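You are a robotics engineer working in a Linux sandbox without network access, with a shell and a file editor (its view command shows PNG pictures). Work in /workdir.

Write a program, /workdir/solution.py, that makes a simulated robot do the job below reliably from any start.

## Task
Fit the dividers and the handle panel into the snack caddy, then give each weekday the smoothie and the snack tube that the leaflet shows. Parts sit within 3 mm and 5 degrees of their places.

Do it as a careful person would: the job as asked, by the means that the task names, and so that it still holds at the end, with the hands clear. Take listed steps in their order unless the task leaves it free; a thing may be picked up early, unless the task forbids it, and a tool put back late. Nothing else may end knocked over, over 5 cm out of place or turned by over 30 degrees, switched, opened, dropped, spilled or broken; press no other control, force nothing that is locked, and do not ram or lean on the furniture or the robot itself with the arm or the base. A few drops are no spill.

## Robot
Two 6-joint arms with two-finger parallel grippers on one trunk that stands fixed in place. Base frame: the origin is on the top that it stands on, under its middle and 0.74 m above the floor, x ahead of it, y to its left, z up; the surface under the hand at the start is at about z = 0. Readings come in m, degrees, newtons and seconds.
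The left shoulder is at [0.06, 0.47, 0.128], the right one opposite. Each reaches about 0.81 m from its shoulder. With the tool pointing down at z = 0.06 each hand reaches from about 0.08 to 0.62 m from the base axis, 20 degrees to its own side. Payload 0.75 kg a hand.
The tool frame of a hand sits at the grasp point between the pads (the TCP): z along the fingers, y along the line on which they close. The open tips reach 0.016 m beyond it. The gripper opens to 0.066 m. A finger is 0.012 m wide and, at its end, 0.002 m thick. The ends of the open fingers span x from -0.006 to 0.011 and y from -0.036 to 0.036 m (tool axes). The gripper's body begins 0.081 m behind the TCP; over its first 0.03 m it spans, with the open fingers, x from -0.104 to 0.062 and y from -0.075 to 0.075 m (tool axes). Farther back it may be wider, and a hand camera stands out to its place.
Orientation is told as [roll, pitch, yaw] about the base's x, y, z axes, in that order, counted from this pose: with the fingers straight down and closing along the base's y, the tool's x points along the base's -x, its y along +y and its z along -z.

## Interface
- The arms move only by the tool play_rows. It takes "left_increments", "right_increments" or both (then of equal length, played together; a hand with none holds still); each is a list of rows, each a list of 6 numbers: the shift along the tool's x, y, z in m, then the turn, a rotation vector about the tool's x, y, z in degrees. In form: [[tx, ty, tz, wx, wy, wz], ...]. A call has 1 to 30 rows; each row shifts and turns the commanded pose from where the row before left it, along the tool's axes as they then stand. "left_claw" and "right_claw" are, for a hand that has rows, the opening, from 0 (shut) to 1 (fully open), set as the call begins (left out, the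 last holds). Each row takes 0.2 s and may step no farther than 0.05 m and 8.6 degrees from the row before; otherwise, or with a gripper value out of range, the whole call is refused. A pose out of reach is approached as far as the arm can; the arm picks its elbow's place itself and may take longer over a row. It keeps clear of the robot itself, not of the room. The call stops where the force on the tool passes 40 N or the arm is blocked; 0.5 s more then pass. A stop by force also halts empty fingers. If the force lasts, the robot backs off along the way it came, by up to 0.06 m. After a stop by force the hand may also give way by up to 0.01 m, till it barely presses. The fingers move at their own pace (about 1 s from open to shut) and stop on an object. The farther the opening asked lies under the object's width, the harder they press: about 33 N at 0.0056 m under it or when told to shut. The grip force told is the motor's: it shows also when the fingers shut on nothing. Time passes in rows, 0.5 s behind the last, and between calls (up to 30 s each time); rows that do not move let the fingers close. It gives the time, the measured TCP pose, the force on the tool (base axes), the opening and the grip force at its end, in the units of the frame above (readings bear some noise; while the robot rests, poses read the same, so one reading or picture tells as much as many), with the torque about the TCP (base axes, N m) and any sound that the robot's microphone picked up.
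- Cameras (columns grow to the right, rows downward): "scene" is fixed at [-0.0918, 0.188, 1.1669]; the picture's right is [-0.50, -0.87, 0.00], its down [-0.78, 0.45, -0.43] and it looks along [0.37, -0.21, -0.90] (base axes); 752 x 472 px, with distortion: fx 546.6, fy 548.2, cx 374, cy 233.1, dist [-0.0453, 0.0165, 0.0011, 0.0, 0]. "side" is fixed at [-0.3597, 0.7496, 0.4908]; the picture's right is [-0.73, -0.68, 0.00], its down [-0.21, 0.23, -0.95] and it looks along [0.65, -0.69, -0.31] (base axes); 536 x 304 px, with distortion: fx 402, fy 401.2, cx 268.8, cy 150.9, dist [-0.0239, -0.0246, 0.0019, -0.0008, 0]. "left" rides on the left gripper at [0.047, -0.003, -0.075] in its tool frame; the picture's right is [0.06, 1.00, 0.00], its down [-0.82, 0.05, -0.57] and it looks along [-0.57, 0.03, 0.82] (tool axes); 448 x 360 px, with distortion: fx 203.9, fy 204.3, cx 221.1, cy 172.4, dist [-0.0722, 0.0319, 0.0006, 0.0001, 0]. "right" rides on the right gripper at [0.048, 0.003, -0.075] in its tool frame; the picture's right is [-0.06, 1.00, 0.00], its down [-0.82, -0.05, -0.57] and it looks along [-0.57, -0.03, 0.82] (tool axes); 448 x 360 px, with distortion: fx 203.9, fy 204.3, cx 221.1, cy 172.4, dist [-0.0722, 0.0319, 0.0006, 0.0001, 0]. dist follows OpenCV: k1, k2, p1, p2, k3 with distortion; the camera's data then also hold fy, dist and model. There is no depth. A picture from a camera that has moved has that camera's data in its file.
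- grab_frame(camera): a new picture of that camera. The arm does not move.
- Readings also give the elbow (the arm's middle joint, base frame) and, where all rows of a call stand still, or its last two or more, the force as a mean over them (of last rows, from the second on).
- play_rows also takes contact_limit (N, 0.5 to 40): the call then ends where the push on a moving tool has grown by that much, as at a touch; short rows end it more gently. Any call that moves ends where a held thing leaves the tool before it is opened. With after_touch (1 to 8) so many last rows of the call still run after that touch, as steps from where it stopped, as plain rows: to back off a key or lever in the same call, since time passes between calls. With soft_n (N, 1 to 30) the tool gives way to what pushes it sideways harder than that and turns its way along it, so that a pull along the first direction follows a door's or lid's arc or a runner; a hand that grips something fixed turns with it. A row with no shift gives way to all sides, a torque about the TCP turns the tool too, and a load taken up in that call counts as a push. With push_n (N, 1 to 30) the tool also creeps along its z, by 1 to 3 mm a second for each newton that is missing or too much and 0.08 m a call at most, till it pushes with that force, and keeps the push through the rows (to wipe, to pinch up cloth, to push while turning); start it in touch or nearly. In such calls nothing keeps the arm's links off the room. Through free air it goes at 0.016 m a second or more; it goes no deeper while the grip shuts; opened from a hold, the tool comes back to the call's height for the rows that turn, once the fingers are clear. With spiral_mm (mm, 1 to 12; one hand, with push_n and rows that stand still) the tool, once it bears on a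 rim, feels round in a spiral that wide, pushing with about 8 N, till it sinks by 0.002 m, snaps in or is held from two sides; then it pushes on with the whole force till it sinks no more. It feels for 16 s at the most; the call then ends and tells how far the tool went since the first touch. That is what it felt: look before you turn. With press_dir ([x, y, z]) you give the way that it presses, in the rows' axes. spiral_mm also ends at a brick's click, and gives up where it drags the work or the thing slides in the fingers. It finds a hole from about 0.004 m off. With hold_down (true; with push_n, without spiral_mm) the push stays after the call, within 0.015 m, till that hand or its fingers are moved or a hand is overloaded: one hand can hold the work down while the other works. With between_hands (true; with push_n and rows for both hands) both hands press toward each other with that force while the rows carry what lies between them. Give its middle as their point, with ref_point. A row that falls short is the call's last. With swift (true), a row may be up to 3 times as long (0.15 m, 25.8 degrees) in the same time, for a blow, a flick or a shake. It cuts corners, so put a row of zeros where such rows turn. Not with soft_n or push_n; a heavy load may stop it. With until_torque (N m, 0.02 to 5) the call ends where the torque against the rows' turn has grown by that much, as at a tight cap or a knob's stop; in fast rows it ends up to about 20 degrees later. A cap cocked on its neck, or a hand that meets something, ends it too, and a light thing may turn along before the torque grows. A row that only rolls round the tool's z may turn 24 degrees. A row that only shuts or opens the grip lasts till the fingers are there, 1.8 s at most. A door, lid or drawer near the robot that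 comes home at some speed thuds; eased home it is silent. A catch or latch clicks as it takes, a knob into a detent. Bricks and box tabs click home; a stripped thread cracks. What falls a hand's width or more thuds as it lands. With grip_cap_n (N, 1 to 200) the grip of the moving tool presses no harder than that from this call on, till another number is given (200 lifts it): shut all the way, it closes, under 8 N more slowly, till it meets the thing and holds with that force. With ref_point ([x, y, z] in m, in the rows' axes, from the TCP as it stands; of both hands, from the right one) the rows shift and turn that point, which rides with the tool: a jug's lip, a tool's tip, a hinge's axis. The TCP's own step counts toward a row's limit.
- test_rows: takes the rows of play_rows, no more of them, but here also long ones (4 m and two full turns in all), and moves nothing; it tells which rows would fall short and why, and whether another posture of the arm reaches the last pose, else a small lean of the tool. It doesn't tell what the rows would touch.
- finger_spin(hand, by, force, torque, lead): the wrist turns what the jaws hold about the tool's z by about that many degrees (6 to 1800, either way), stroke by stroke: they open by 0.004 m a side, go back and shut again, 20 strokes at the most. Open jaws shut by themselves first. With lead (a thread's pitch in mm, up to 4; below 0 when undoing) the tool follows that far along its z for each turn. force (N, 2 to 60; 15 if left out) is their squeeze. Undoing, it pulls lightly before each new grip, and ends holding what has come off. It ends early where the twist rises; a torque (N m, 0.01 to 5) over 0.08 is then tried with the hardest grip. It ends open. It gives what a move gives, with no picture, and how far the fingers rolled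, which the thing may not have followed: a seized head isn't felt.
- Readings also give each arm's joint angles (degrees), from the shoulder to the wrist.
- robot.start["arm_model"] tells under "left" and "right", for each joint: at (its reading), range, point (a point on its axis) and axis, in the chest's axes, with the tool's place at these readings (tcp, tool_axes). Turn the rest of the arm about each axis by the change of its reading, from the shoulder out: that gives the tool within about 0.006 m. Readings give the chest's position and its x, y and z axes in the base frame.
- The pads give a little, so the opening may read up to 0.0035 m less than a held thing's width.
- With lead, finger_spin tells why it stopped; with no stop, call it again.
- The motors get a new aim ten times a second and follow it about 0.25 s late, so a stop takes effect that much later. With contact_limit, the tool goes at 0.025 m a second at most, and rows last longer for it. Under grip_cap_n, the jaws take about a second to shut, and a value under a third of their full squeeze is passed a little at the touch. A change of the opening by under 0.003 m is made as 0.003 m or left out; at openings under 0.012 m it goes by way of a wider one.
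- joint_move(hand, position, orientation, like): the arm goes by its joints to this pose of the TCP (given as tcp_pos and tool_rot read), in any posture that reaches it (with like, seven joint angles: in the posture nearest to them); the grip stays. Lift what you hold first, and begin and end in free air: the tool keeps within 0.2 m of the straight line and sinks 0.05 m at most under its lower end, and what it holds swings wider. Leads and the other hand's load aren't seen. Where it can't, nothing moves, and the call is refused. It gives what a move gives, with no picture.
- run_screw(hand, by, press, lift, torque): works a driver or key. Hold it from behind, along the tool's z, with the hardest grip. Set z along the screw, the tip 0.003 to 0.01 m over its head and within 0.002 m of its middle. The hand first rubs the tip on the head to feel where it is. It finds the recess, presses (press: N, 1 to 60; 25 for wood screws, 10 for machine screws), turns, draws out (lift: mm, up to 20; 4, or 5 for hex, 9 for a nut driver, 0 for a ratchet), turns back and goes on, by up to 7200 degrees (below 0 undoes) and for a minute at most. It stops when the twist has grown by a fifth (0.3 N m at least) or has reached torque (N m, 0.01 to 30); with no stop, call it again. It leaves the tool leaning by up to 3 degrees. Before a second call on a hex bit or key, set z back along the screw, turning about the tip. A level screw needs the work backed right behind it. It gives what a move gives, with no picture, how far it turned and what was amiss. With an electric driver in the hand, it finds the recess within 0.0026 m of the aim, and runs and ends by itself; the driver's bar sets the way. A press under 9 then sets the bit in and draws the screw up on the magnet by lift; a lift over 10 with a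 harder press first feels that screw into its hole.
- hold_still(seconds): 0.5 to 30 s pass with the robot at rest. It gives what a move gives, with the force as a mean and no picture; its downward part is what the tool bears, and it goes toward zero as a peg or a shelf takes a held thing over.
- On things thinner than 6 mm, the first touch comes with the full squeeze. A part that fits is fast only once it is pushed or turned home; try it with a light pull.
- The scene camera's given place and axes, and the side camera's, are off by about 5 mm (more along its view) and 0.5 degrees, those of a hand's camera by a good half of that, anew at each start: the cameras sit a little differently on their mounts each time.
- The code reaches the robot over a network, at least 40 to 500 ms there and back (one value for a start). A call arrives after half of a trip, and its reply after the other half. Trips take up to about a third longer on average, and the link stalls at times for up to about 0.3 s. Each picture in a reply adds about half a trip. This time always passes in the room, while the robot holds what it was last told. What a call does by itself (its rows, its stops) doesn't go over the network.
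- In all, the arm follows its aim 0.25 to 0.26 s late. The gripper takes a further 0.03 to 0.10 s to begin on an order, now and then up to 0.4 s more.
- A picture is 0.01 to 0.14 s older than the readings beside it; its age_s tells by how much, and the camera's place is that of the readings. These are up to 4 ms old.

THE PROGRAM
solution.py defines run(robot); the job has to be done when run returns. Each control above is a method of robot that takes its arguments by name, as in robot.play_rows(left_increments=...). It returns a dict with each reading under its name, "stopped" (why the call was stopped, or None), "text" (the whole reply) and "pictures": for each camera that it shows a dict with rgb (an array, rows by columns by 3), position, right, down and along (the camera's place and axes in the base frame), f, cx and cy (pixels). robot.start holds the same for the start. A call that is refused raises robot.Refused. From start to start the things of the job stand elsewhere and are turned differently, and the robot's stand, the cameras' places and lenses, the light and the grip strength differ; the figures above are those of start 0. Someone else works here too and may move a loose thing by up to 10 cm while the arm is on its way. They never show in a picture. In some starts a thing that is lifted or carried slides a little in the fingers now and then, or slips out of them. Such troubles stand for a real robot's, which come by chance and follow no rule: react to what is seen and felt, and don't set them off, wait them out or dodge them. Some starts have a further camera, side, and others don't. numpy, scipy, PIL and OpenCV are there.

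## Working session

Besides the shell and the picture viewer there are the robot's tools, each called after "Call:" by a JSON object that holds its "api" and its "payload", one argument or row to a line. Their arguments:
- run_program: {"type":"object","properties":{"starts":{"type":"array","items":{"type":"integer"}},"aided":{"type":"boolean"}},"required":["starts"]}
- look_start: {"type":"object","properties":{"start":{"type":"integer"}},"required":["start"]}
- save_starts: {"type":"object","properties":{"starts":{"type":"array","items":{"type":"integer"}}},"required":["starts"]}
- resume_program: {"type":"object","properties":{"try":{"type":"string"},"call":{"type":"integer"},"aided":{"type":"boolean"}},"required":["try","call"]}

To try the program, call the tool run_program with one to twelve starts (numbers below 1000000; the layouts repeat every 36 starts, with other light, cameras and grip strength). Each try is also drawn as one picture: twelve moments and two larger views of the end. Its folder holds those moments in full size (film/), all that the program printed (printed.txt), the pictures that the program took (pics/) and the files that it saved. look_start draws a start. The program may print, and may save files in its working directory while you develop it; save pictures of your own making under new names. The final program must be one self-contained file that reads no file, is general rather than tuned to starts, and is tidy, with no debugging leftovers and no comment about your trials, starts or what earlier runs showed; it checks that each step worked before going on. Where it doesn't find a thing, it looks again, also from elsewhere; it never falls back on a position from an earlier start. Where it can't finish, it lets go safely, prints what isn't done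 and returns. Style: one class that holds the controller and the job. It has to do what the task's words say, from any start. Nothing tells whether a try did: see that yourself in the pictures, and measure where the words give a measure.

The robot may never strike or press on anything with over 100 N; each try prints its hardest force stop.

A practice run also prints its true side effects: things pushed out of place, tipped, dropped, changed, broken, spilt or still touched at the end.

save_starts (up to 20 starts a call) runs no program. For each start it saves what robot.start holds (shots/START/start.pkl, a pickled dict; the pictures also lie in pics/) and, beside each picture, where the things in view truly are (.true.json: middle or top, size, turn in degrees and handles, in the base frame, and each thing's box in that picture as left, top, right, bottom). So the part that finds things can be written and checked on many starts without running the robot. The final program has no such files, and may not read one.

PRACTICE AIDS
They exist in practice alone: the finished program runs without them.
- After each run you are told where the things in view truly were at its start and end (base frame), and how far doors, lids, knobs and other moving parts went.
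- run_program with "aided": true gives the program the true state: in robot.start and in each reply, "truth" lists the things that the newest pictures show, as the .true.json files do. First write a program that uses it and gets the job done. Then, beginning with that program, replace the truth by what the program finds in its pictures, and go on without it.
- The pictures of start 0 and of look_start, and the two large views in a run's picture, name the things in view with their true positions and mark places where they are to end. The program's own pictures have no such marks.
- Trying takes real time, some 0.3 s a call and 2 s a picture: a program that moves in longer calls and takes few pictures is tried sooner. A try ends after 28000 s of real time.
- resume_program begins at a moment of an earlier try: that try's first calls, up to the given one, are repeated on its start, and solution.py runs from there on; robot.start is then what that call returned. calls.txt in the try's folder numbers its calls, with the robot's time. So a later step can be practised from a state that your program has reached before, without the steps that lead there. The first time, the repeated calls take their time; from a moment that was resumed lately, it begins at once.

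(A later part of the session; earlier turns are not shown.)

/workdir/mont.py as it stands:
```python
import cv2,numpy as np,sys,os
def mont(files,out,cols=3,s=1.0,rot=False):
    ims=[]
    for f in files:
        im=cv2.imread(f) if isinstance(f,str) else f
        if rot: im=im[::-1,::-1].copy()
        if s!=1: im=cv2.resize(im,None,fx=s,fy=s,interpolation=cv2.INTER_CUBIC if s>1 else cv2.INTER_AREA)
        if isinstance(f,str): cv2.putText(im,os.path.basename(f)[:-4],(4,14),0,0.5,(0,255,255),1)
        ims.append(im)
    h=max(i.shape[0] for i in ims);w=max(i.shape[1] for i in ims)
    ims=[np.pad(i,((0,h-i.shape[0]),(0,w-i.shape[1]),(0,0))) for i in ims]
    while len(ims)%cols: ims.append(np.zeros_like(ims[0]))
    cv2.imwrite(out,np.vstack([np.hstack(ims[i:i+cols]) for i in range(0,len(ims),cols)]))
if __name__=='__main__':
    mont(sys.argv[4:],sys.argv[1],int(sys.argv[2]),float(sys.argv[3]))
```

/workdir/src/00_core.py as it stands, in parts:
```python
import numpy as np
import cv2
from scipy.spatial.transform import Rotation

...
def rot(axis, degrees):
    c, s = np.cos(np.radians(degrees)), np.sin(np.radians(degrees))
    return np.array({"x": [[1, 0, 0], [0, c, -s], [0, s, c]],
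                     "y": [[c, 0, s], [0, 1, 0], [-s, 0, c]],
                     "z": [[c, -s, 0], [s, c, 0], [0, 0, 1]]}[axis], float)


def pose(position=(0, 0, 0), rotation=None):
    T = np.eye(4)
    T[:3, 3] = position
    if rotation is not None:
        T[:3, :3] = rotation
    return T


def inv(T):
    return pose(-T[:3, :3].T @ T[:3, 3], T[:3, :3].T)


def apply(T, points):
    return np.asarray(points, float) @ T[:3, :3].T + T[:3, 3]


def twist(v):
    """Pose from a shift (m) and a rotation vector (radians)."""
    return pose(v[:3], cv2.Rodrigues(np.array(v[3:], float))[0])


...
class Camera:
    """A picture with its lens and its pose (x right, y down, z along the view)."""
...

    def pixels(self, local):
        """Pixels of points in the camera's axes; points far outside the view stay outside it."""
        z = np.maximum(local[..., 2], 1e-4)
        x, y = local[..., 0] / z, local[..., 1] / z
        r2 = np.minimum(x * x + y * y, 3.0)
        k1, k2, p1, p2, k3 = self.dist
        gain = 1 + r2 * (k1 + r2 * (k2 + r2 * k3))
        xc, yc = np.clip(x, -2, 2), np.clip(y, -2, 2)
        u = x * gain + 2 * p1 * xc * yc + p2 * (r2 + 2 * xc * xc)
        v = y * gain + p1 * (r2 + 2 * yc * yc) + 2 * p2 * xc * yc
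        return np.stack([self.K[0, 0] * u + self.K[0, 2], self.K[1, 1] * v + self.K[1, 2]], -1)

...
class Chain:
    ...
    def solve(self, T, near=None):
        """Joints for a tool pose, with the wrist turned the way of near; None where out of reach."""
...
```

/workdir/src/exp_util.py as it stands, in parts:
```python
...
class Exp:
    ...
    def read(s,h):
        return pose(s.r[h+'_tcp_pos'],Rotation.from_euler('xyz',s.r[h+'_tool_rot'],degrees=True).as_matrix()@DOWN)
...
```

View /workdir/v/a.png

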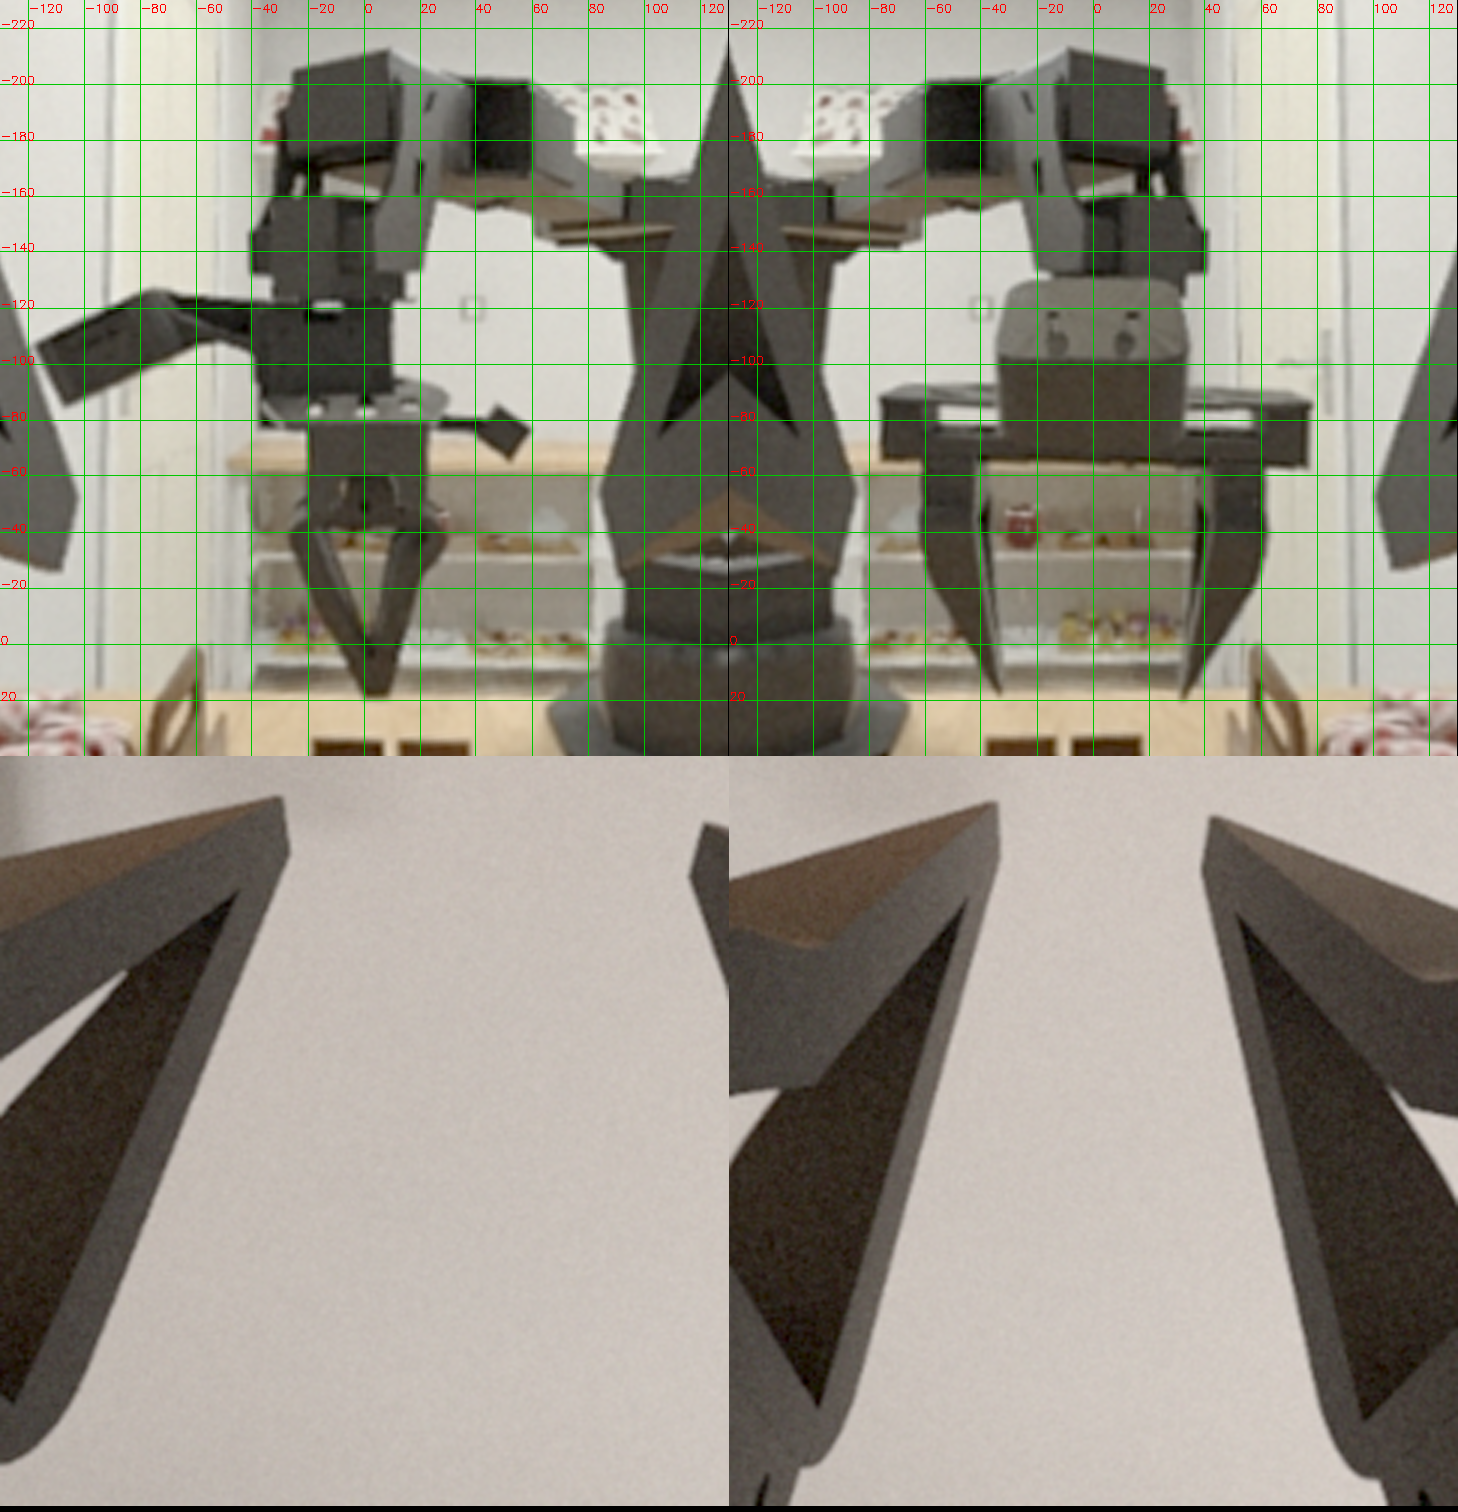

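```bash
cd /workdir
cat > src/10_edges.py <<'E'


class Shape:
    """A rigid model: edges to look for in a picture, and convex solids that hide what lies behind them."""

    def __init__(self):
        self.edges = np.zeros((0, 10))
        self.solids = []

    def edge(self, a, b, darker=(0, 0, 0), weight=1.0):
        """An edge from a to b; darker points to its darker side where that is known."""
        self.edges = np.vstack([self.edges, np.r_[a, b, darker, weight]])

    def loop(self, corners, darker_inside=0, weight=1.0):
        corners = np.asarray(corners, float)
        middle = corners.mean(0)
        for a, b in zip(corners, np.roll(corners, -1, 0)):
            self.edge(a, b, darker_inside * (middle - (a + b) / 2), weight)

    def solid(self, corners, margin=-0.0002):
        planes = np.unique(np.round(ConvexHull(corners).equations, 7), axis=0)
        planes[:, 3] -= margin
        self.solids.append(planes)

    def block(self, xs, ys, zs):
        self.solid([(x, y, z) for x in xs for y in ys for z in zs])

    def add(self, other, T, edges=True):
        if edges:
            e = other.edges
            moved = np.c_[apply(T, e[:, :3]), apply(T, e[:, 3:6]), e[:, 6:9] @ T[:3, :3].T, e[:, 9]]
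            self.edges = np.vstack([self.edges, moved])
        self.solids += [planes @ inv(T) for planes in other.solids]
        return self

    def hides(self, eye, points):
        """Which points have one of the solids between them and the eye."""
        hidden = np.zeros(len(points), bool)
        for planes in self.solids:
            slope = (points - eye) @ planes[:, :3].T
            slope[np.abs(slope) < 1e-12] = 1e-12
            t = -(planes[:, :3] @ eye + planes[:, 3]) / slope
            enter = np.where(slope < 0, t, 0).max(1)
            hidden |= enter < np.minimum(np.where(slope > 0, t, 1).min(1), 1)
        return hidden


class EdgePicture:
    """Finds colour steps in a picture, across given lines."""
    BINS = 8
    HALF_STRENGTH = 0.035

    def __init__(self, camera):
        log = np.log(camera.rgb.astype(np.float32) + 14)
        tint = np.dstack([log[..., 0] - log[..., 1], log[..., 1] - log[..., 2]])
        self.channels = np.dstack([cv2.GaussianBlur(log.mean(2), (0, 0), 0.5),
                                   1.2 * cv2.GaussianBlur(tint, (0, 0), 0.9)])
        self.maps = {}

    def steps(self, pixels, normals, polarity, reach, count=5):
        """Offsets along the normals of the strongest steps, and their strengths from 0 to 1."""
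        s = np.arange(-reach - 1.5, reach + 1.6, 0.5)
        along = normals[:, ::-1] * [1, -1]
        profile = 0
        for shift in (-1.5, -0.5, 0.5, 1.5):
            at = ((pixels + shift * along)[:, None] + s[:, None] * normals[:, None]).astype(np.float32)
            profile = profile + cv2.remap(self.channels, at, None, cv2.INTER_LINEAR,
                                          borderMode=cv2.BORDER_REPLICATE) / 4
        slope = (profile[:, 4:] + profile[:, 3:-1] - profile[:, 1:-3] - profile[:, :-4]) / 3
        size = np.linalg.norm(slope, axis=2)
        left, mid, right = size[:, :-2], size[:, 1:-1], size[:, 2:]
        offsets = s[3:-3] + 0.25 * (right - left) / np.maximum(2 * mid - left - right, 1e-6)
        strength = mid ** 2 / (mid ** 2 + self.HALF_STRENGTH ** 2) * ((mid >= left) & (mid > right))
        strength *= np.where(slope[:, 1:-1, 0] * polarity[:, None] > 0.3 * mid, 0.1, 1.0)
        best = np.argsort(-strength, axis=1)[:, :count]
        return np.take_along_axis(offsets, best, 1), np.take_along_axis(strength, best, 1)

    def nearness(self, blur):
        """For each direction of the normal: how much more edge lies near each pixel than round about."""
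        if blur not in self.maps:
            gx, gy = (cv2.Sobel(self.channels, -1, *d, scale=1 / 8) for d in ((1, 0), (0, 1)))
            xx, xy, yy = (cv2.GaussianBlur((a * b).sum(2), (0, 0), 0.8) for a, b in ((gx, gx), (gx, gy), (gy, gy)))
            angle = 0.5 * np.arctan2(2 * xy, xx - yy)
            power = np.hypot(2 * xy, xx - yy)
            strength = power / (power + 1.5 * self.HALF_STRENGTH ** 2)
            maps = []
            for k in range(self.BINS):
                m = strength * np.cos(angle - np.float32(k * np.pi / self.BINS)) ** 16
                m = cv2.GaussianBlur(m, (0, 0), blur) - 0.5 * cv2.GaussianBlur(m, (0, 0), 3 * blur)
                maps.append(np.pad(m[1:-1, 1:-1], 1))
            self.maps[blur] = np.array(maps)
        return self.maps[blur]


class Sight:
    """One shape in one picture. place(x) gives its pose in the camera's axes for the unknowns x."""

    def __init__(self, camera, shape, place, cover=None, weight=1.0):
        self.camera, self.shape, self.place, self.cover, self.weight = camera, shape, place, cover, weight

    def sample(self, x, spacing=4.0):
        """Spreads points over the edges that the camera sees."""
        cam, T, edges = self.camera, self.place(x), self.shape.edges
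        ends = np.clip(cam.pixels(apply(T, edges[:, :6].reshape(-1, 2, 3))), -600, 1200)
        counts = np.clip(np.linalg.norm(ends[:, 0] - ends[:, 1], axis=1) / spacing + 0.5, 0, 120).astype(int)
        self.index = np.repeat(np.arange(len(edges)), counts)
        share = (np.arange(counts.sum()) - np.repeat(np.cumsum(counts) - counts, counts) + 0.5) / counts[self.index]
        e = edges[self.index]
        run = e[:, 3:6] - e[:, :3]
        points = e[:, :3] + share[:, None] * run
        local = apply(T, points)
        pixels = cam.pixels(local)
        keep = (local[:, 2] > 0.02) & (pixels > 3).all(1) & (pixels < [cam.width - 4, cam.height - 4]).all(1)
        keep[keep] = ~self.shape.hides(inv(T)[:3, 3], points[keep])
        for cover in self.cover(x) if self.cover else ():
            keep[keep] = ~cover.hides(np.zeros(3), local[keep])
        self.points, self.pixels, self.index, e = points[keep], pixels[keep], self.index[keep], e[keep]
        along = cam.pixels(apply(T, self.points + 1e-3 * run[keep])) - self.pixels
        self.normals = along[:, ::-1] * [-1, 1] / np.maximum(np.linalg.norm(along, axis=1), 1e-9)[:, None]
        darker = cam.pixels(apply(T, self.points + 1e-4 * e[:, 6:9])) - self.pixels
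        self.polarity = np.sign((darker * self.normals).sum(1)) * e[:, 6:9].any(1)
        self.weights = e[:, 9] * self.weight

    def measure(self, reach):
        if len(self.points):
            self.offsets, self.strengths = self.camera.edges.steps(self.pixels, self.normals, self.polarity, reach)
        else:
            self.offsets = self.strengths = np.zeros((0, 5))

    def shifts(self, x):
        return self.camera.pixels(apply(self.place(x), self.points)) - self.pixels

    def across(self, x):
        return (self.shifts(x) * self.normals).sum(1)

    def match(self, x, width=0.9):
        """For each point: how well a step in the picture lies on it."""
        miss = self.offsets - self.across(x)[:, None]
        return (self.strengths * np.exp(-0.5 * (miss / width) ** 2)).max(1)

    def score(self, x):
        return float(self.match(x) @ self.weights / max(self.weights.sum(), 1e-9))


class Fit:
    """Moves the unknowns x, which scatter by spread round zero, till the shapes lie on the pictures' edges."""
    NOISE = 1.2

    def __init__(self, sights, spread):
        self.sights, self.spread = sights, np.array(spread, float)
        self.x = np.zeros(len(self.spread))
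        self.info = np.eye(len(self.spread))
        self.score = 0.0

    def slopes(self, function, x):
        base = function(x)
        return np.stack([(function(x + 1e-3 * step) - base) * 1e3 for step in np.diag(self.spread)], -1)

    def refine(self, x=None, widths=((3.0, 2.0, 1.4), (1.4, 1.0, 0.8, 0.8))):
        x = self.x if x is None else x
        for stage in widths:
            for sight in self.sights:
                sight.sample(x)
                sight.measure(np.ceil(2.5 * stage[0]))
            slopes = np.vstack([self.slopes(sight.across, x) for sight in self.sights])
            offsets, strengths, weights = (np.concatenate([getattr(sight, name) for sight in self.sights])
                                           for name in ("offsets", "strengths", "weights"))
            for width in stage:
                across = np.concatenate([sight.across(x) for sight in self.sights])
                z, step = x / self.spread, np.zeros(len(x))
                for _ in range(4):
                    miss = offsets - (across + slopes @ step)[:, None]
                    like = strengths * np.exp(-0.5 * (miss / width) ** 2)
                    like *= (weights / (like.sum(1) + 0.25))[:, None] / (self.NOISE * width) ** 2
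                    self.info = (slopes.T * like.sum(1)) @ slopes + np.eye(len(x))
                    step += np.linalg.solve(self.info, slopes.T @ (like * miss).sum(1) - z - step)
                x = x + step * self.spread
        self.x = x
        self.support = float(sum(sight.match(x) @ sight.weights for sight in self.sights))
        self.score = self.support / max(weights.sum(), 1e-9)
        return self

    def guesses(self, count):
        """The most promising, mutually different values of x within about two spreads."""
        rng = np.random.default_rng(0)
        parts = []
        for sight in self.sights:
            sight.sample(self.x, spacing=7.0)
            angle = np.arctan2(sight.normals[:, 1], sight.normals[:, 0])
            bins = np.round(angle / np.pi * EdgePicture.BINS).astype(int) % EdgePicture.BINS
            parts.append((sight, bins, self.slopes(sight.shifts, self.x).astype(np.float32)))
        stacked = np.concatenate([slopes.reshape(-1, len(self.x)) for _, _, slopes in parts])
        if not len(stacked):
            return [self.x]
        metric = 2 * stacked.T @ stacked / len(stacked)

        def value(z, blur):
            total = -0.5 * (z ** 2).sum(1) * 0.15
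            for sight, bins, slopes in parts:
                cam = sight.camera
                u, v = (np.clip(sight.pixels[:, k].astype(np.float32) + 0.5 + z @ slopes[:, k].T, 0, size - 1)
                        .astype(np.int32) for k, size in ((0, cam.width), (1, cam.height)))
                total = total + cam.edges.nearness(blur)[bins, v, u] @ sight.weights * blur
            return total

        def distinct(z, values, number, apart):
            chosen, order = [], np.argsort(-values)[:1500]
            while len(order) and len(chosen) < number:
                chosen.append(order[0])
                d = z[order] - z[order[0]]
                order = order[((d @ metric) * d).sum(1) > apart ** 2]
            return z[chosen]

        z = rng.normal(size=(5000, len(self.x))).astype(np.float32)
        z[0] = 0
        z = distinct(z, value(z, 3.0), 24, 5.0)
        for blur, reach in ((3.0, 3.5), (2.0, 2.5), (2.0, 2.0), (1.2, 1.5), (1.2, 1.0)):
            root = np.linalg.cholesky(np.linalg.inv(metric * len(self.x) / reach ** 2 / 1.5 + 3 * np.eye(len(self.x))))
            tries = (z[:, None] + rng.normal(size=(len(z), 60, len(self.x))) @ root.T).astype(np.float32)
            tries[:, 0] = z
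            values = value(tries.reshape(-1, len(self.x)), blur).reshape(len(z), -1)
            z = tries[np.arange(len(z)), values.argmax(1)]
        return list(self.x + distinct(z, values.max(1), count, 3.0) * self.spread)

    def search(self, count=3):
        results = []
        for guess in self.guesses(count):
            self.refine(guess, widths=((2.0, 1.4), (1.2, 0.9)))
            results.append((self.support * self.score - 0.5 * ((self.x / self.spread) ** 2).sum(), self.x))
        return self.refine(max(results, key=lambda result: result[0])[1], widths=((1.2, 0.9, 0.8),))

    def doubt(self):
        """The standard error of each unknown."""
        return np.sqrt(np.diag(np.linalg.inv(self.info))) * self.spread
E
python3 - <<'E'
s=open('/workdir/src/00_core.py').read()
s=s.replace("import numpy as np\nimport cv2\n","from functools import cached_property, lru_cache\n\nimport cv2\nimport numpy as np\nfrom scipy.spatial import ConvexHull\n")
s=s.replace("    def pixels(self, local):","    @cached_property\n    def edges(self):\n        return EdgePicture(self)\n\n    def pixels(self, local):")
open('/workdir/src/00_core.py','w').write(s)
E
cat > src/20_models.py <<'E'


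def caddy_shape(L=0.132, W=0.058, H=0.056, wall=0.006, pad=0.003, floor=0.006, g1=0.0028, g2=0.0038, slots=(-0.075,-0.025,0.025,0.075), ch=0.0015):
    shape = Shape()
    shape.names=[]
    def name(n):
        shape.names+= [n]*(len(shape.edges)-len(shape.names))
    shape.block((-L, L), (-W, W), (0, floor))
    for turn, half, depth, grooves, gap in ((0, L, W, slots, g1), (180, L, W, slots, g1), (90, W, L, (0.0,), g2), (-90, W, L, (0.0,), g2)):
        side = Shape(); tag='L' if turn in(0,180) else 'E'
        T=pose(rotation=rot("z", turn))
        def put(n):
            nonlocal side
            shape.add(side,T); name(n+tag); side=Shape()
        face, end = depth - wall - pad, half - wall - pad
        side.block((-half, half), (depth - wall, depth), (0, H))
        side.edge((-half, depth, H), (half, depth, H), weight=0.7); put('rim')
        side.edge((-half, depth, 0), (half, depth, 0), weight=0.7); put('foot')
        side.edge((half, depth, 0), (half, depth, H), weight=0.7); put('corner')
        side.edge((end, face, floor), (end, face, H), weight=0.3); put('incorner')
        marks = [-end] + [g + s * gap for g in grooves for s in (-1, 1)] + [end]
        for a, b in zip(marks[::2], marks[1::2]):
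            side.block((a, b), (face, depth - wall), (0, H))
            side.edge((a + ch, face, H), (b - ch, face, H), darker=(0,-1,0)); put('pad')
            side.edge((a, face, floor), (b, face, floor), weight=0.3); put('floor')
        for g in grooves:
            for s in (-1, 1):
                side.edge((g + s * gap, face, floor), (g + s * gap, face, H - ch), darker=(-s, 0, 0), weight=1.5); put('groove')
    return shape


def plate_shape(outline, thickness, blocks):
    """A dark plate in the x-z plane with an anticlockwise outline."""
    shape = Shape()
    for xs, zs in blocks:
        shape.block(xs, (-thickness / 2, thickness / 2), zs)
    for ring in outline:
        for (x0, z0), (x1, z1) in zip(ring, ring[1:] + ring[:1]):
            for y in (-thickness / 2, thickness / 2):
                shape.edge((x0, y, z0), (x1, y, z1))
            shape.edge((x0, -thickness / 2, z0), (x0, thickness / 2, z0))
    return shape


def mirrored(half):
    return half + [(-x, z) for x, z in half[::-1]]


def divider_shape(L=0.0515, H=0.049, n=0.0037, nz=0.0245, c=0.002):
    return plate_shape([mirrored([(L - c, 0), (L, c), (L, H), (n + c, H), (n, H - c), (n, nz)])], 0.004,
                       [((-L, -n), (c, H - 0*c)), ((n, L), (c, H)), ((-L + c, L - c), (0, nz))])


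def finger_shape(opening):
    shape = Shape()
    section = [(0.016, -0.003, 0.008, 0.0, 0.001), (-0.025, -0.021, 0.024, 0.003, 0.024),
               (-0.04, -0.028, 0.029, 0.004, 0.026), (-0.065, -0.022, 0.024, 0.005, 0.026)]
    for side in (-1, 1):
        for part in (section[:2], section[1:]):
            shape.solid([(x, side * (opening / 2 + y), z) for z, x0, x1, y0, y1 in part
                         for x in (x0, x1) for y in (y0, y1)], margin=0.0015)
    return shape
E
cat > dev.py <<'E'
import glob
for f in sorted(glob.glob('/workdir/src/[0-8]*.py')): exec(compile(open(f).read(),f,'exec'))
import pickle,json,time,sys
from mont import mont
np.set_printoptions(precision=3,suppress=True,linewidth=200)
def show(sights,x,s=1.0,gamma=0.8):
    cam=sights[0].camera
    im=np.clip((cam.rgb[...,::-1]/255.)**gamma*255,0,255).astype(np.uint8)
    im=cv2.resize(im,None,fx=s,fy=s,interpolation=cv2.INTER_CUBIC)
    for si in sights:
        if si.camera is not cam: continue
        si.sample(x);si.measure(3)
        for p,m in zip(si.pixels,si.match(x)):
            cv2.circle(im,tuple((((p+0.5)*s-0.5)*8).astype(int)),6 if s<2 else 8,(0,255,0) if m>0.4 else (0,0,255),-1,cv2.LINE_AA,3)
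    return im
E
cat > t1.py <<'E'
from dev import *
cs=caddy_shape();ds=divider_shape()
out={}
for run in (1,2,13):
    d=pickle.load(open(f'runs/005_start{run}/log.pkl','rb'))
    tr=d['start']['truth']
    W={}
    caddy=[t for t in tr if 'caddy' in t['name']][0]
    Tc=pose(np.array(caddy['centre'])*[1,1,0],rot('z',caddy['yaw']))
    rack=Shape()
    for t in tr:
        if t['name']=='divider': rack.add(ds,pose([*t['centre'][:2],0.009],rot('z',t['yaw'])))
    ims=[];res=[]
    for l in d['log']:
        if 'pics' not in l: continue
        t0=time.time()
        cam=Camera(l['pics'][l['h']]);M=inv(l['T'])@cam.T
        fing=Shape().add(finger_shape(0.066),inv(M))
        shape,To=(rack,np.eye(4)) if l['tag']=='rack' else (cs,Tc)
        si=[Sight(cam,shape,lambda x:inv(l['T']@twist(x)@M)@To,lambda x:[fing])]
        f=Fit(si,[0.006]*3+[0.035]*3).search()
        Tt=l['T']@twist(f.x)
        w=np.r_[(Tt[:3,3]-l['T'][:3,3])*1e3,np.degrees(l['T'][:3,:3]@f.x[3:])]
        if run==1: print(l['tag'],l['q'].round(0),'tool',np.r_[f.x[:3]*1e3,np.degrees(f.x[3:])].round(1),'world',w.round(1),'%.2f %d %.2fs'%(f.score,f.support,time.time()-t0))
        ims.append(show(si,f.x)); res.append(dict(l=l,x=f.x,score=f.score,To=To,M=M))
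    out[run]=res
    if run==1: mont(ims[1::4],'v/a.png',3)
    print(np.array([r['score'] for r in res]).round(2))
pickle.dump(out,open('t1.pkl','wb'))
E
python3 t1.py
```

```text
rack [-41.  -6. 103.  -7.  85. -74.] tool [-5.   1.4  1.1 -3.2  0.2  2.6] world [ 3.1  3.8 -1.7  2.2  1.8 -3. ] 0.71 235 0.47s
rack [-46.  -1.  99.  -2.  84. -57.] tool [-5.   4.5  2.3 -2.5  1.3  2.6] world [ 3.9  5.4 -2.5  2.   1.8 -2.7] 0.74 263 0.44s
rack [-43.  -3. 100.  -5.  87. -53.] tool [-3.   5.1  0.7 -1.9  1.1  2.8] world [ 1.9  5.6 -1.   1.4  1.4 -3. ] 0.68 214 0.43s
rack [-40.  -3. 100.  -5.  89. -44.] tool [-1.7  5.6  0.3 -1.3  1.3  2.9] world [ 1.2  5.7 -0.4  0.8  1.4 -3. ] 0.72 228 0.41s
rack [-42.  -3.  98.   1.  96.   4.] tool [2.6 3.5 0.9 0.1 2.2 2.6] world [ 0.6  4.4 -0.3  1.1  2.  -2.5] 0.68 197 0.40s
rack [-40.   0.  96.   2.  96.   7.] tool [2.5 3.7 0.9 0.4 2.1 2.7] world [ 1.   4.4 -0.4  0.9  2.2 -2.6] 0.70 208 0.34s
rack [-42.  -5. 105.   2.  85.  18.] tool [3.4 2.8 2.1 0.6 2.1 2.7] world [ 0.7  4.5 -1.7  1.4  1.8 -2.7] 0.70 240 0.41s
rack [-40.  -6. 103.   3.  88.  28.] tool [2.8 1.2 1.6 1.  2.2 2.6] world [ 0.1  3.2 -1.3  1.6  2.  -2.5] 0.68 227 0.41s
rack [-28.   2.  93.  -3.  87. 115.] tool [ 0.6 -1.6 -0.1  3.2 -1.2  3.1] world [-0.5  1.7  0.1  1.6  2.8 -3.3] 0.70 193 0.43s
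rack [-38.  -2.  99.   4.  81. 121.] tool [ 2.3 -3.8  2.2  3.2 -1.9  3. ] world [ 1.   4.5 -2.   2.5  3.  -2.8] 0.71 184 0.39s
lcad [ -86.   35.   52.   20.  100. -105.] tool [-11.1   3.9   6.2  -3.1  -0.9   2.9] world [10.2  8.4 -1.6  4.   0.7 -1.6] 0.77 260 0.45s
lcad [-82.  22.  79.  19.  81. -89.] tool [-9.9  7.8  6.1 -2.9  0.1  2.8] world [10.7  8.8 -2.3  3.7  0.4 -1.7] 0.77 278 0.43s
lcad [-69.  22.  72.   4.  87. -87.] tool [-9.6  5.6  2.9 -2.8  0.2  2.7] world [ 7.5  8.4 -2.1  2.8  1.2 -2.5] 0.76 208 0.43s
lcad [-69.  26.  68.   4.  87. -84.] tool [-10.1   6.3   3.4  -2.6   0.5   2.7] world [ 8.2  8.9 -2.6  2.5  1.2 -2.5] 0.75 241 0.40s
lcad [-81.   9.  92.  17.  71. -61.] tool [-3.7 11.   5.9 -2.5  1.3  2.8] world [ 9.5  7.9 -4.   3.5 -0.1 -1.8] 0.65 263 0.48s
lcad [-73.   9.  92.   8.  69. -30.] tool [ 0.6  9.5  4.4 -1.3  2.5  2.8] world [ 7.   6.5 -4.1  3.2  0.5 -2.4] 0.71 255 0.41s
lcad [-72.   3. 100.   8.  63. -24.] tool [ 1.9  9.4  4.6 -1.   2.6  2.8] world [ 6.9  6.6 -4.8  3.1  0.4 -2.3] 0.70 260 0.43s
lcad [-66.  -2. 111.   5.  47. -10.] tool [ 2.8  8.7  3.7 -0.3  3.2  3. ] world [ 7.   5.5 -4.4  3.5  0.4 -2.5] 0.78 309 0.46s
lcad [-63.  15.  80.  -0.  81.  12.] tool [ 1.9  3.7 -0.4 -0.4  4.4  2.9] world [ 3.   2.8  0.3  4.4  0.6 -2.8] 0.67 213 0.41s
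lcad [-58.   8.  93.  -5.  71.  32.] tool [5.3 3.4 1.2 1.7 2.7 2.8] world [ 3.2  5.2 -2.1  2.6  1.3 -3.1] 0.81 233 0.43s
lcad [-58.   9.  93.  -9.  70.  47.] tool [6.3 2.5 1.4 2.8 1.9 2.9] world [ 3.7  5.2 -2.7  2.3  1.7 -3.4] 0.80 264 0.40s
lcad [-64.  24.  68.   3.  90.  71.] tool [ 6.8 -3.7  3.   3.   0.8  2.7] world [ 2.3  7.5 -2.5  2.8  1.7 -2.5] 0.74 276 0.42s
lcad [-68.  26.  67.  11.  88.  84.] tool [ 7.5 -7.8  4.8  2.6 -0.5  2.7] world [ 3.7 10.7 -3.3  2.4  1.9 -2.2] 0.67 267 0.42s
lcad [-50.  25.  70. -17.  88.  95.] tool [ 3.7 -5.6 -0.1  2.9 -0.4  2.5] world [-0.5  6.6 -0.8  1.3  1.6 -3.2] 0.78 320 0.46s
lcad [-64.  31.  60.   1.  90. 107.] tool [ 4.  -7.9  2.1  3.2 -1.   2.7] world [ 2.8  8.5 -1.9  3.1  1.5 -2.7] 0.73 291 0.45s
lcad [-62.  31.  59.  -2.  93. 110.] tool [ 3.2 -7.9  1.2  3.3 -1.1  2.7] world [ 2.   8.3 -1.1  3.   1.6 -2.8] 0.70 267 0.42s
rcad [ 46.  35.  49.  22.  99. -95.] tool [ 2.4 -1.5 -5.5  0.8 -1.2  0.9] world [ 4.4 -1.3  4.2  1.1  0.7 -1.1] 0.78 275 0.41s
rcad [ 70.  38.  46.  -7.  98. -81.] tool [ 3.  -1.6 -4.7  0.3 -1.4  0.9] world [ 2.9  0.2  5.1  1.1  1.  -0.9] 0.76 252 0.41s
rcad [ 65.  36.  49.  -0.  96. -47.] tool [ 2.3 -0.1 -4.7 -0.1 -1.4  1.1] world [ 1.  -2.   4.8  1.2  0.6 -1.1] 0.74 274 0.47s
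rcad [ 65.  14.  83.   4.  74. -22.] tool [ 3.4 -0.7 -4.9 -1.  -1.3  1.2] world [ 0.4 -4.3  4.2  1.4  1.1 -1. ] 0.82 277 0.52s
rcad [ 64.   3. 103.   5.  53. -15.] tool [ 2.7 -0.9 -5.5 -0.9 -0.9  1.5] world [-0.2 -4.7  4.   1.2  1.2 -1.1] 0.83 299 0.52s
rcad [ 67.  43.  37.   1. 106.  16.] tool [ 4.9 -0.4 -4.6 -1.5 -0.8  0.7] world [-2.5 -3.6  5.1  1.6  0.6 -0.8] 0.75 267 0.47s
rcad [75. 19. 80. -7. 72. 31.] tool [ 4.2 -0.3 -5.3 -1.5 -0.3  1.3] world [-3.5 -3.8  4.3  1.5  1.  -0.9] 0.83 285 0.47s
rcad [73. 21. 73. -7. 82. 53.] tool [ 5.3 -0.8 -4.5 -1.7  0.1  1.2] world [-5.2 -2.8  3.8  1.7  0.7 -0.9] 0.81 308 0.48s
rcad [ 80.  12.  89. -18.  68.  55.] tool [ 4.3 -0.2 -5.5 -1.3  0.4  1.4] world [-5.1 -3.1  3.6  1.3  1.2 -0.8] 0.81 285 0.44s
rcad [ 82.  13.  87. -18.  70.  60.] tool [ 4.8 -0.  -5.4 -1.3  0.4  1.3] world [-5.7 -2.8  3.4  1.3  1.1 -0.8] 0.78 287 0.47s
rcad [71. 30. 60. -4. 89. 62.] tool [ 5.2  0.3 -5.  -1.1  0.6  1. ] world [-5.5 -0.5  4.6  1.   0.7 -0.9] 0.74 272 0.45s
rcad [76. 30. 57. -9. 92. 79.] tool [ 5.1 -0.5 -4.9 -0.9  0.9  1. ] world [-5.8  0.   4.   1.1  0.8 -0.9] 0.73 262 0.42s
rcad [ 73.  44.  35.  -1. 102.  87.] tool [ 5.5 -0.7 -6.  -0.9  1.   0.8] world [-5.6  0.8  5.9  1.2  0.8 -0.8] 0.74 309 0.47s
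rcad [ 72.  40.  42.  -4. 100.  96.] tool [ 4.9 -1.1 -5.1 -0.7  1.2  0.9] world [-5.2  1.4  4.8  1.2  0.8 -0.8] 0.78 240 0.43s
rcad [ 76.  40.  39.  -4. 103.  98.] tool [ 5.7 -0.8 -5.6 -0.6  1.   0.8] world [-6.   1.7  5.2  1.   0.7 -0.8] 0.74 294 0.42s
rcad [ 87.  41.  44. -24. 101. 100.] tool [ 4.8 -0.9 -5.1 -0.6  1.2  0.9] world [-6.4  1.   2.7  1.2  0.9 -0.6] 0.70 300 0.45s
rcad [ 67.  36.  52.   7.  91. 109.] tool [ 5.7 -1.  -5.9 -0.3  1.4  1. ] world [-4.2  2.7  6.6  1.1  0.9 -1.1] 0.74 257 0.41s
rcad [ 66.  38.  45.   8.  94. 111.] tool [ 5.5 -1.  -5.9 -0.3  1.5  1. ] world [-3.9  2.4  6.7  1.1  1.  -1.1] 0.73 248 0.41s
rcad [ 76.  46.  31.  -9. 107. 113.] tool [ 5.4 -0.8 -5.4 -0.   1.1  0.8] world [-5.2  3.4  4.4  0.8  0.8 -0.8] 0.71 245 0.40s
rcad [ 70.  46.  30.  -0. 106. 118.] tool [ 4.9 -1.  -5.8  0.1  1.4  0.9] world [-4.1  3.2  5.7  1.   0.9 -0.9] 0.69 218 0.45s
[0.71 0.74 0.68 0.72 0.68 0.7  0.7  0.68 0.7  0.71 0.77 0.77 0.76 0.75 0.65 0.71 0.7  0.78 0.67 0.81 0.8  0.74 0.67 0.78 0.73 0.7  0.78 0.76 0.74 0.82 0.83 0.75 0.83 0.81 0.81 0.78 0.74 0.73 0.74
 0.78 0.74 0.7  0.74 0.73 0.71 0.69]
[0.66 0.71 0.66 0.67 0.67 0.68 0.67 0.65 0.66 0.68 0.74 0.7  0.74 0.66 0.65 0.63 0.71 0.72 0.79 0.77 0.78 0.76 0.66 0.69 0.65 0.74 0.75 0.8  0.81 0.79 0.75 0.86 0.83 0.81 0.82 0.86 0.78 0.76 0.74
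 0.78 0.73 0.7  0.74 0.69 0.74 0.64]
[0.79 0.82 0.76 0.74 0.75 0.75 0.75 0.74 0.73 0.75 0.7  0.8  0.74 0.81 0.78 0.78 0.79 0.74 0.73 0.7  0.76 0.78 0.78 0.77 0.77 0.8  0.78 0.78 0.78 0.73 0.73 0.71 0.71 0.67 0.72 0.67 0.66 0.62 0.62
 0.78 0.72 0.74 0.7  0.67 0.68 0.64]
```

View /workdir/v/a.png

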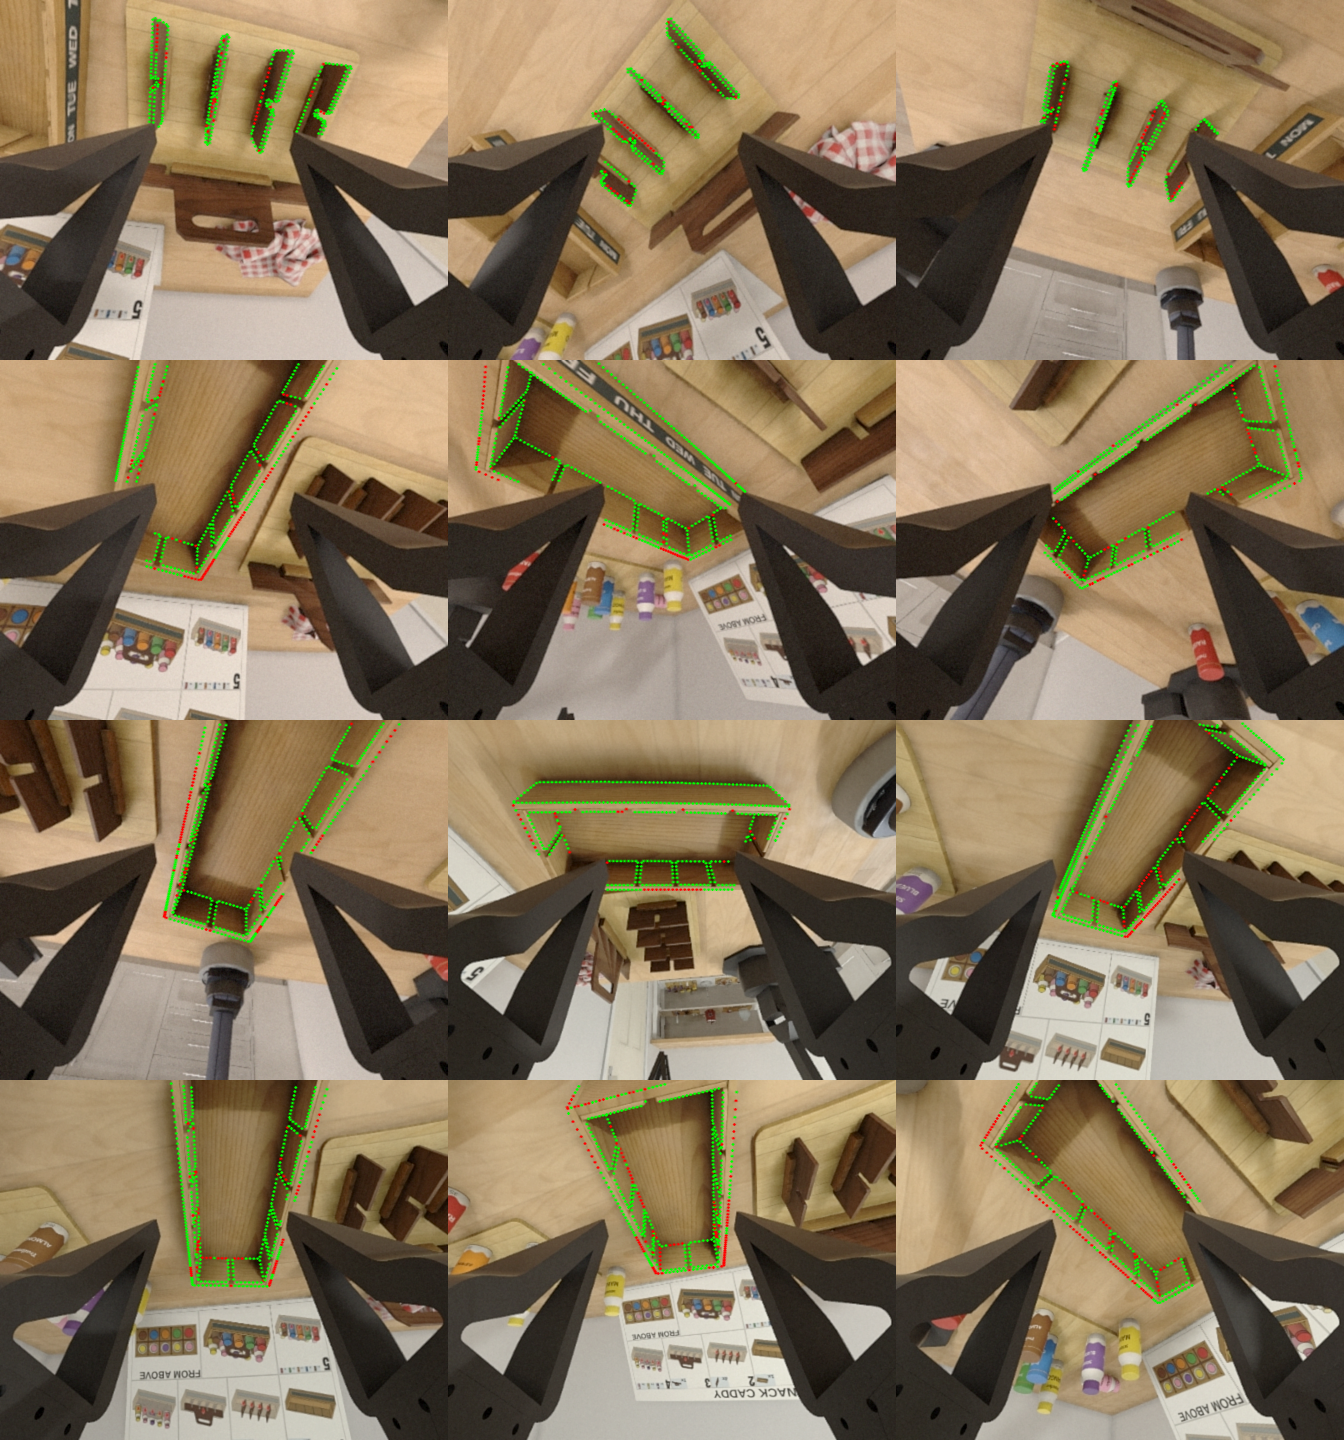

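```bash
cd /workdir; sed -i 's/self.points, self.pixels, self.index, e = points\[keep\], pixels\[keep\], self.index\[keep\], e\[keep\]/self.share=share[keep]; self.points, self.pixels, self.index, e = points[keep], pixels[keep], self.index[keep], e[keep]/' src/10_edges.py
cat >> dev.py <<'E'
def bundle(make, p0, psig, views, spread, rounds=4, verbose=True):
    """make(p)->Shape; views: list of dict(cam, place(x), cover(x), x). refine p and x's"""
    keys=list(p0);p=np.array([p0[k] for k in keys],float);ps=np.array([psig[k] if isinstance(psig,dict) else psig for k in keys])
    P0=p.copy()
    for it in range(rounds):
        sh=make(**dict(zip(keys,p)))
        dE=[(make(**dict(zip(keys,p+1e-2*ps*np.eye(len(p))[j]))).edges[:,:6]-sh.edges[:,:6])*1e2 for j in range(len(p))]
        A=np.eye(len(p));b=-(p-P0)/ps;sc=[]
        for v in views:
            si=Sight(v['cam'],sh,v['place'],v.get('cover'))
            f=Fit([si],v.get('spread',spread)).refine(v['x'],widths=((2.0,1.4,1.0) if it==0 else (1.0,0.8,0.8),));v['x']=f.x;sc.append(f.score);v['score']=f.score;v['si']=si
            si.sample(f.x);si.measure(5)
            Jx=f.slopes(si.across,f.x);T=v['place'](f.x)
            Jp=[]
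            for d in dE:
                e=d[si.index];dp=e[:,:3]+si.share[:,None]*(e[:,3:]-e[:,:3])
                Jp.append(((v['cam'].pixels(apply(T,si.points+1e-2*dp))-si.pixels)*si.normals).sum(1)*1e2)
            Jp=np.array(Jp).T
            w=1.6 if it<rounds//3 else 0.9
            like=si.strengths*np.exp(-0.5*(si.offsets/w)**2);like*=(si.weights/(like.sum(1)+0.25))[:,None]
            W=like.sum(1);r=(like*si.offsets).sum(1)
            Hxx=(Jx.T*W)@Jx+np.eye(Jx.shape[1]);Hxp=(Jx.T*W)@Jp
            A+=(Jp.T*W)@Jp-Hxp.T@np.linalg.solve(Hxx,Hxp); b+=Jp.T@r-Hxp.T@np.linalg.solve(Hxx,Jx.T@r-f.x/f.spread)
        p=p+np.linalg.solve(A,b)*ps
        if verbose and (it==0 or it>=rounds-2): print('%.3f'%np.mean(sc),{k:round(x*1e3,2) for k,x in zip(keys,p.tolist())})
    return dict(zip(keys,p.tolist()))
E
cat > t2.py <<'E'
from dev import *
out=pickle.load(open('t1.pkl','rb'))
views=[]
for run,res in out.items():
    for r in res:
        l=r['l']
        if l['tag']=='rack': continue
        cam=Camera(l['pics'][l['h']]);fing=Shape().add(finger_shape(0.066),inv(r['M']))
        views.append(dict(cam=cam,place=lambda x,r=r:inv(r['l']['T']@twist(x)@r['M'])@r['To'],cover=lambda x,f=fing:[f],x=r['x'],r=r))
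def make(W,H,Hp,fL,fE,floor,g1,g2,s1,s2,wall):
    L=0.132;ch=0.0015
    shape = Shape()
    shape.block((-L, L), (-W, W), (0, floor))
    slots=(-s2,-s1,s1,s2)
    for turn, half, depth, grooves, gap,face,end in ((0, L, W, slots, g1,fL,fE), (180, L, W, slots, g1,fL,fE), (90, W, L, (0.0,), g2,fE,fL), (-90, W, L, (0.0,), g2,fE,fL)):
        side = Shape()
        side.block((-half, half), (depth - wall, depth), (0, H))
        side.edge((-half, depth, H), (half, depth, H), weight=0.7)
        side.edge((-half, depth, 0), (half, depth, 0), weight=0.7)
        side.edge((half, depth, 0), (half, depth, H), weight=0.7)
        side.edge((end, face, floor), (end, face, Hp), weight=0.3)
        marks = [-end] + [g + s * gap for g in grooves for s in (-1, 1)] + [end]
        for a, b in zip(marks[::2], marks[1::2]):
            side.block((a, b), (face, depth - wall), (0, Hp))
            side.edge((a + ch, face, Hp), (b - ch, face, Hp), darker=(0,-1,0))
            side.edge((a, face, floor), (b, face, floor), weight=0.3)
        for g in grooves:
            for s in (-1, 1):
                side.edge((g + s * gap, face, floor), (g + s * gap, face, Hp - ch), darker=(-s, 0, 0), weight=1.5)
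        shape.add(side,pose(rotation=rot("z", turn)))
    return shape
p=bundle(make,dict(W=0.058,H=0.056,Hp=0.056,fL=0.049,fE=0.123,floor=0.006,g1=0.0028,g2=0.0038,s1=0.025,s2=0.075,wall=0.006),0.002,views,[0.006]*3+[0.035]*3,rounds=9)
for v in views: v['r']['x']=v['x']
pickle.dump(out,open('t2.pkl','wb'))
# mean orthophoto of the rim plane and walls
def ortho(P):
    acc=0;n=0
    sh=make(**p)
    for v in views:
        T=v['place'](v['x']);loc=apply(T,P.reshape(-1,3));uv=v['cam'].pixels(loc).astype(np.float32)
        ok=(uv>2).all(1)&(uv<[445,357]).all(1)&(loc[:,2]>0.02)&(np.linalg.norm(loc,axis=1)<0.22)
        if not ok.any(): continue
        ok[ok]&=~v['cover'](0)[0].hides(np.zeros(3),loc[ok]); ok[ok]&=~sh.hides(inv(T)[:3,3],P.reshape(-1,3)[ok]+0.0)
        im=cv2.remap(v['cam'].rgb[...,::-1].copy(),uv.reshape(P.shape[0],-1,2),None,cv2.INTER_CUBIC).astype(float)
        w=ok.reshape(P.shape[:2])[...,None]/np.linalg.norm(loc,axis=1).reshape(P.shape[:2])[...,None]**4
        acc=acc+im*w;n=n+w
    return np.clip(acc/np.maximum(n,1e-9)*1.3,0,255).astype(np.uint8)
a,b=np.meshgrid(np.arange(60,136,1/8)/1e3,np.arange(-10,62,1/8)/1e3)
top=ortho(np.stack([a,b,0*a+p['Hp']+0.0003],-1))
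wall=ortho(np.stack([a,0*a+p['fL']-0.0003,b],-1))[::-1]
a,b=np.meshgrid(np.arange(-138,138,1/4.4)/1e3,np.arange(-4,60,1/4.4)/1e3)
front=ortho(np.stack([a,0*a-p['W']-0.0003,b],-1))[::-1]
im=np.hstack([top,wall]);cv2.imwrite('v/a.png',np.vstack([im[:,:front.shape[1]],front[:,:im.shape[1]]]))
E
time python3 t2.py
```

```text
0.741 {'W': 57.94, 'H': 54.93, 'Hp': 55.11, 'fL': 48.95, 'fE': 123.03, 'floor': 5.66, 'g1': 2.56, 'g2': 3.35, 's1': 25.1, 's2': 75.09, 'wall': 6.0}
0.757 {'W': 57.97, 'H': 54.79, 'Hp': 54.67, 'fL': 48.93, 'fE': 123.11, 'floor': 6.22, 'g1': 2.47, 'g2': 3.34, 's1': 25.13, 's2': 75.18, 'wall': 6.0}
0.757 {'W': 57.97, 'H': 54.79, 'Hp': 54.67, 'fL': 48.93, 'fE': 123.11, 'floor': 6.23, 'g1': 2.47, 'g2': 3.34, 's1': 25.13, 's2': 75.18, 'wall': 6.0}
real	1m31.174s
user	2m45.085s
sys	0m1.528s
```

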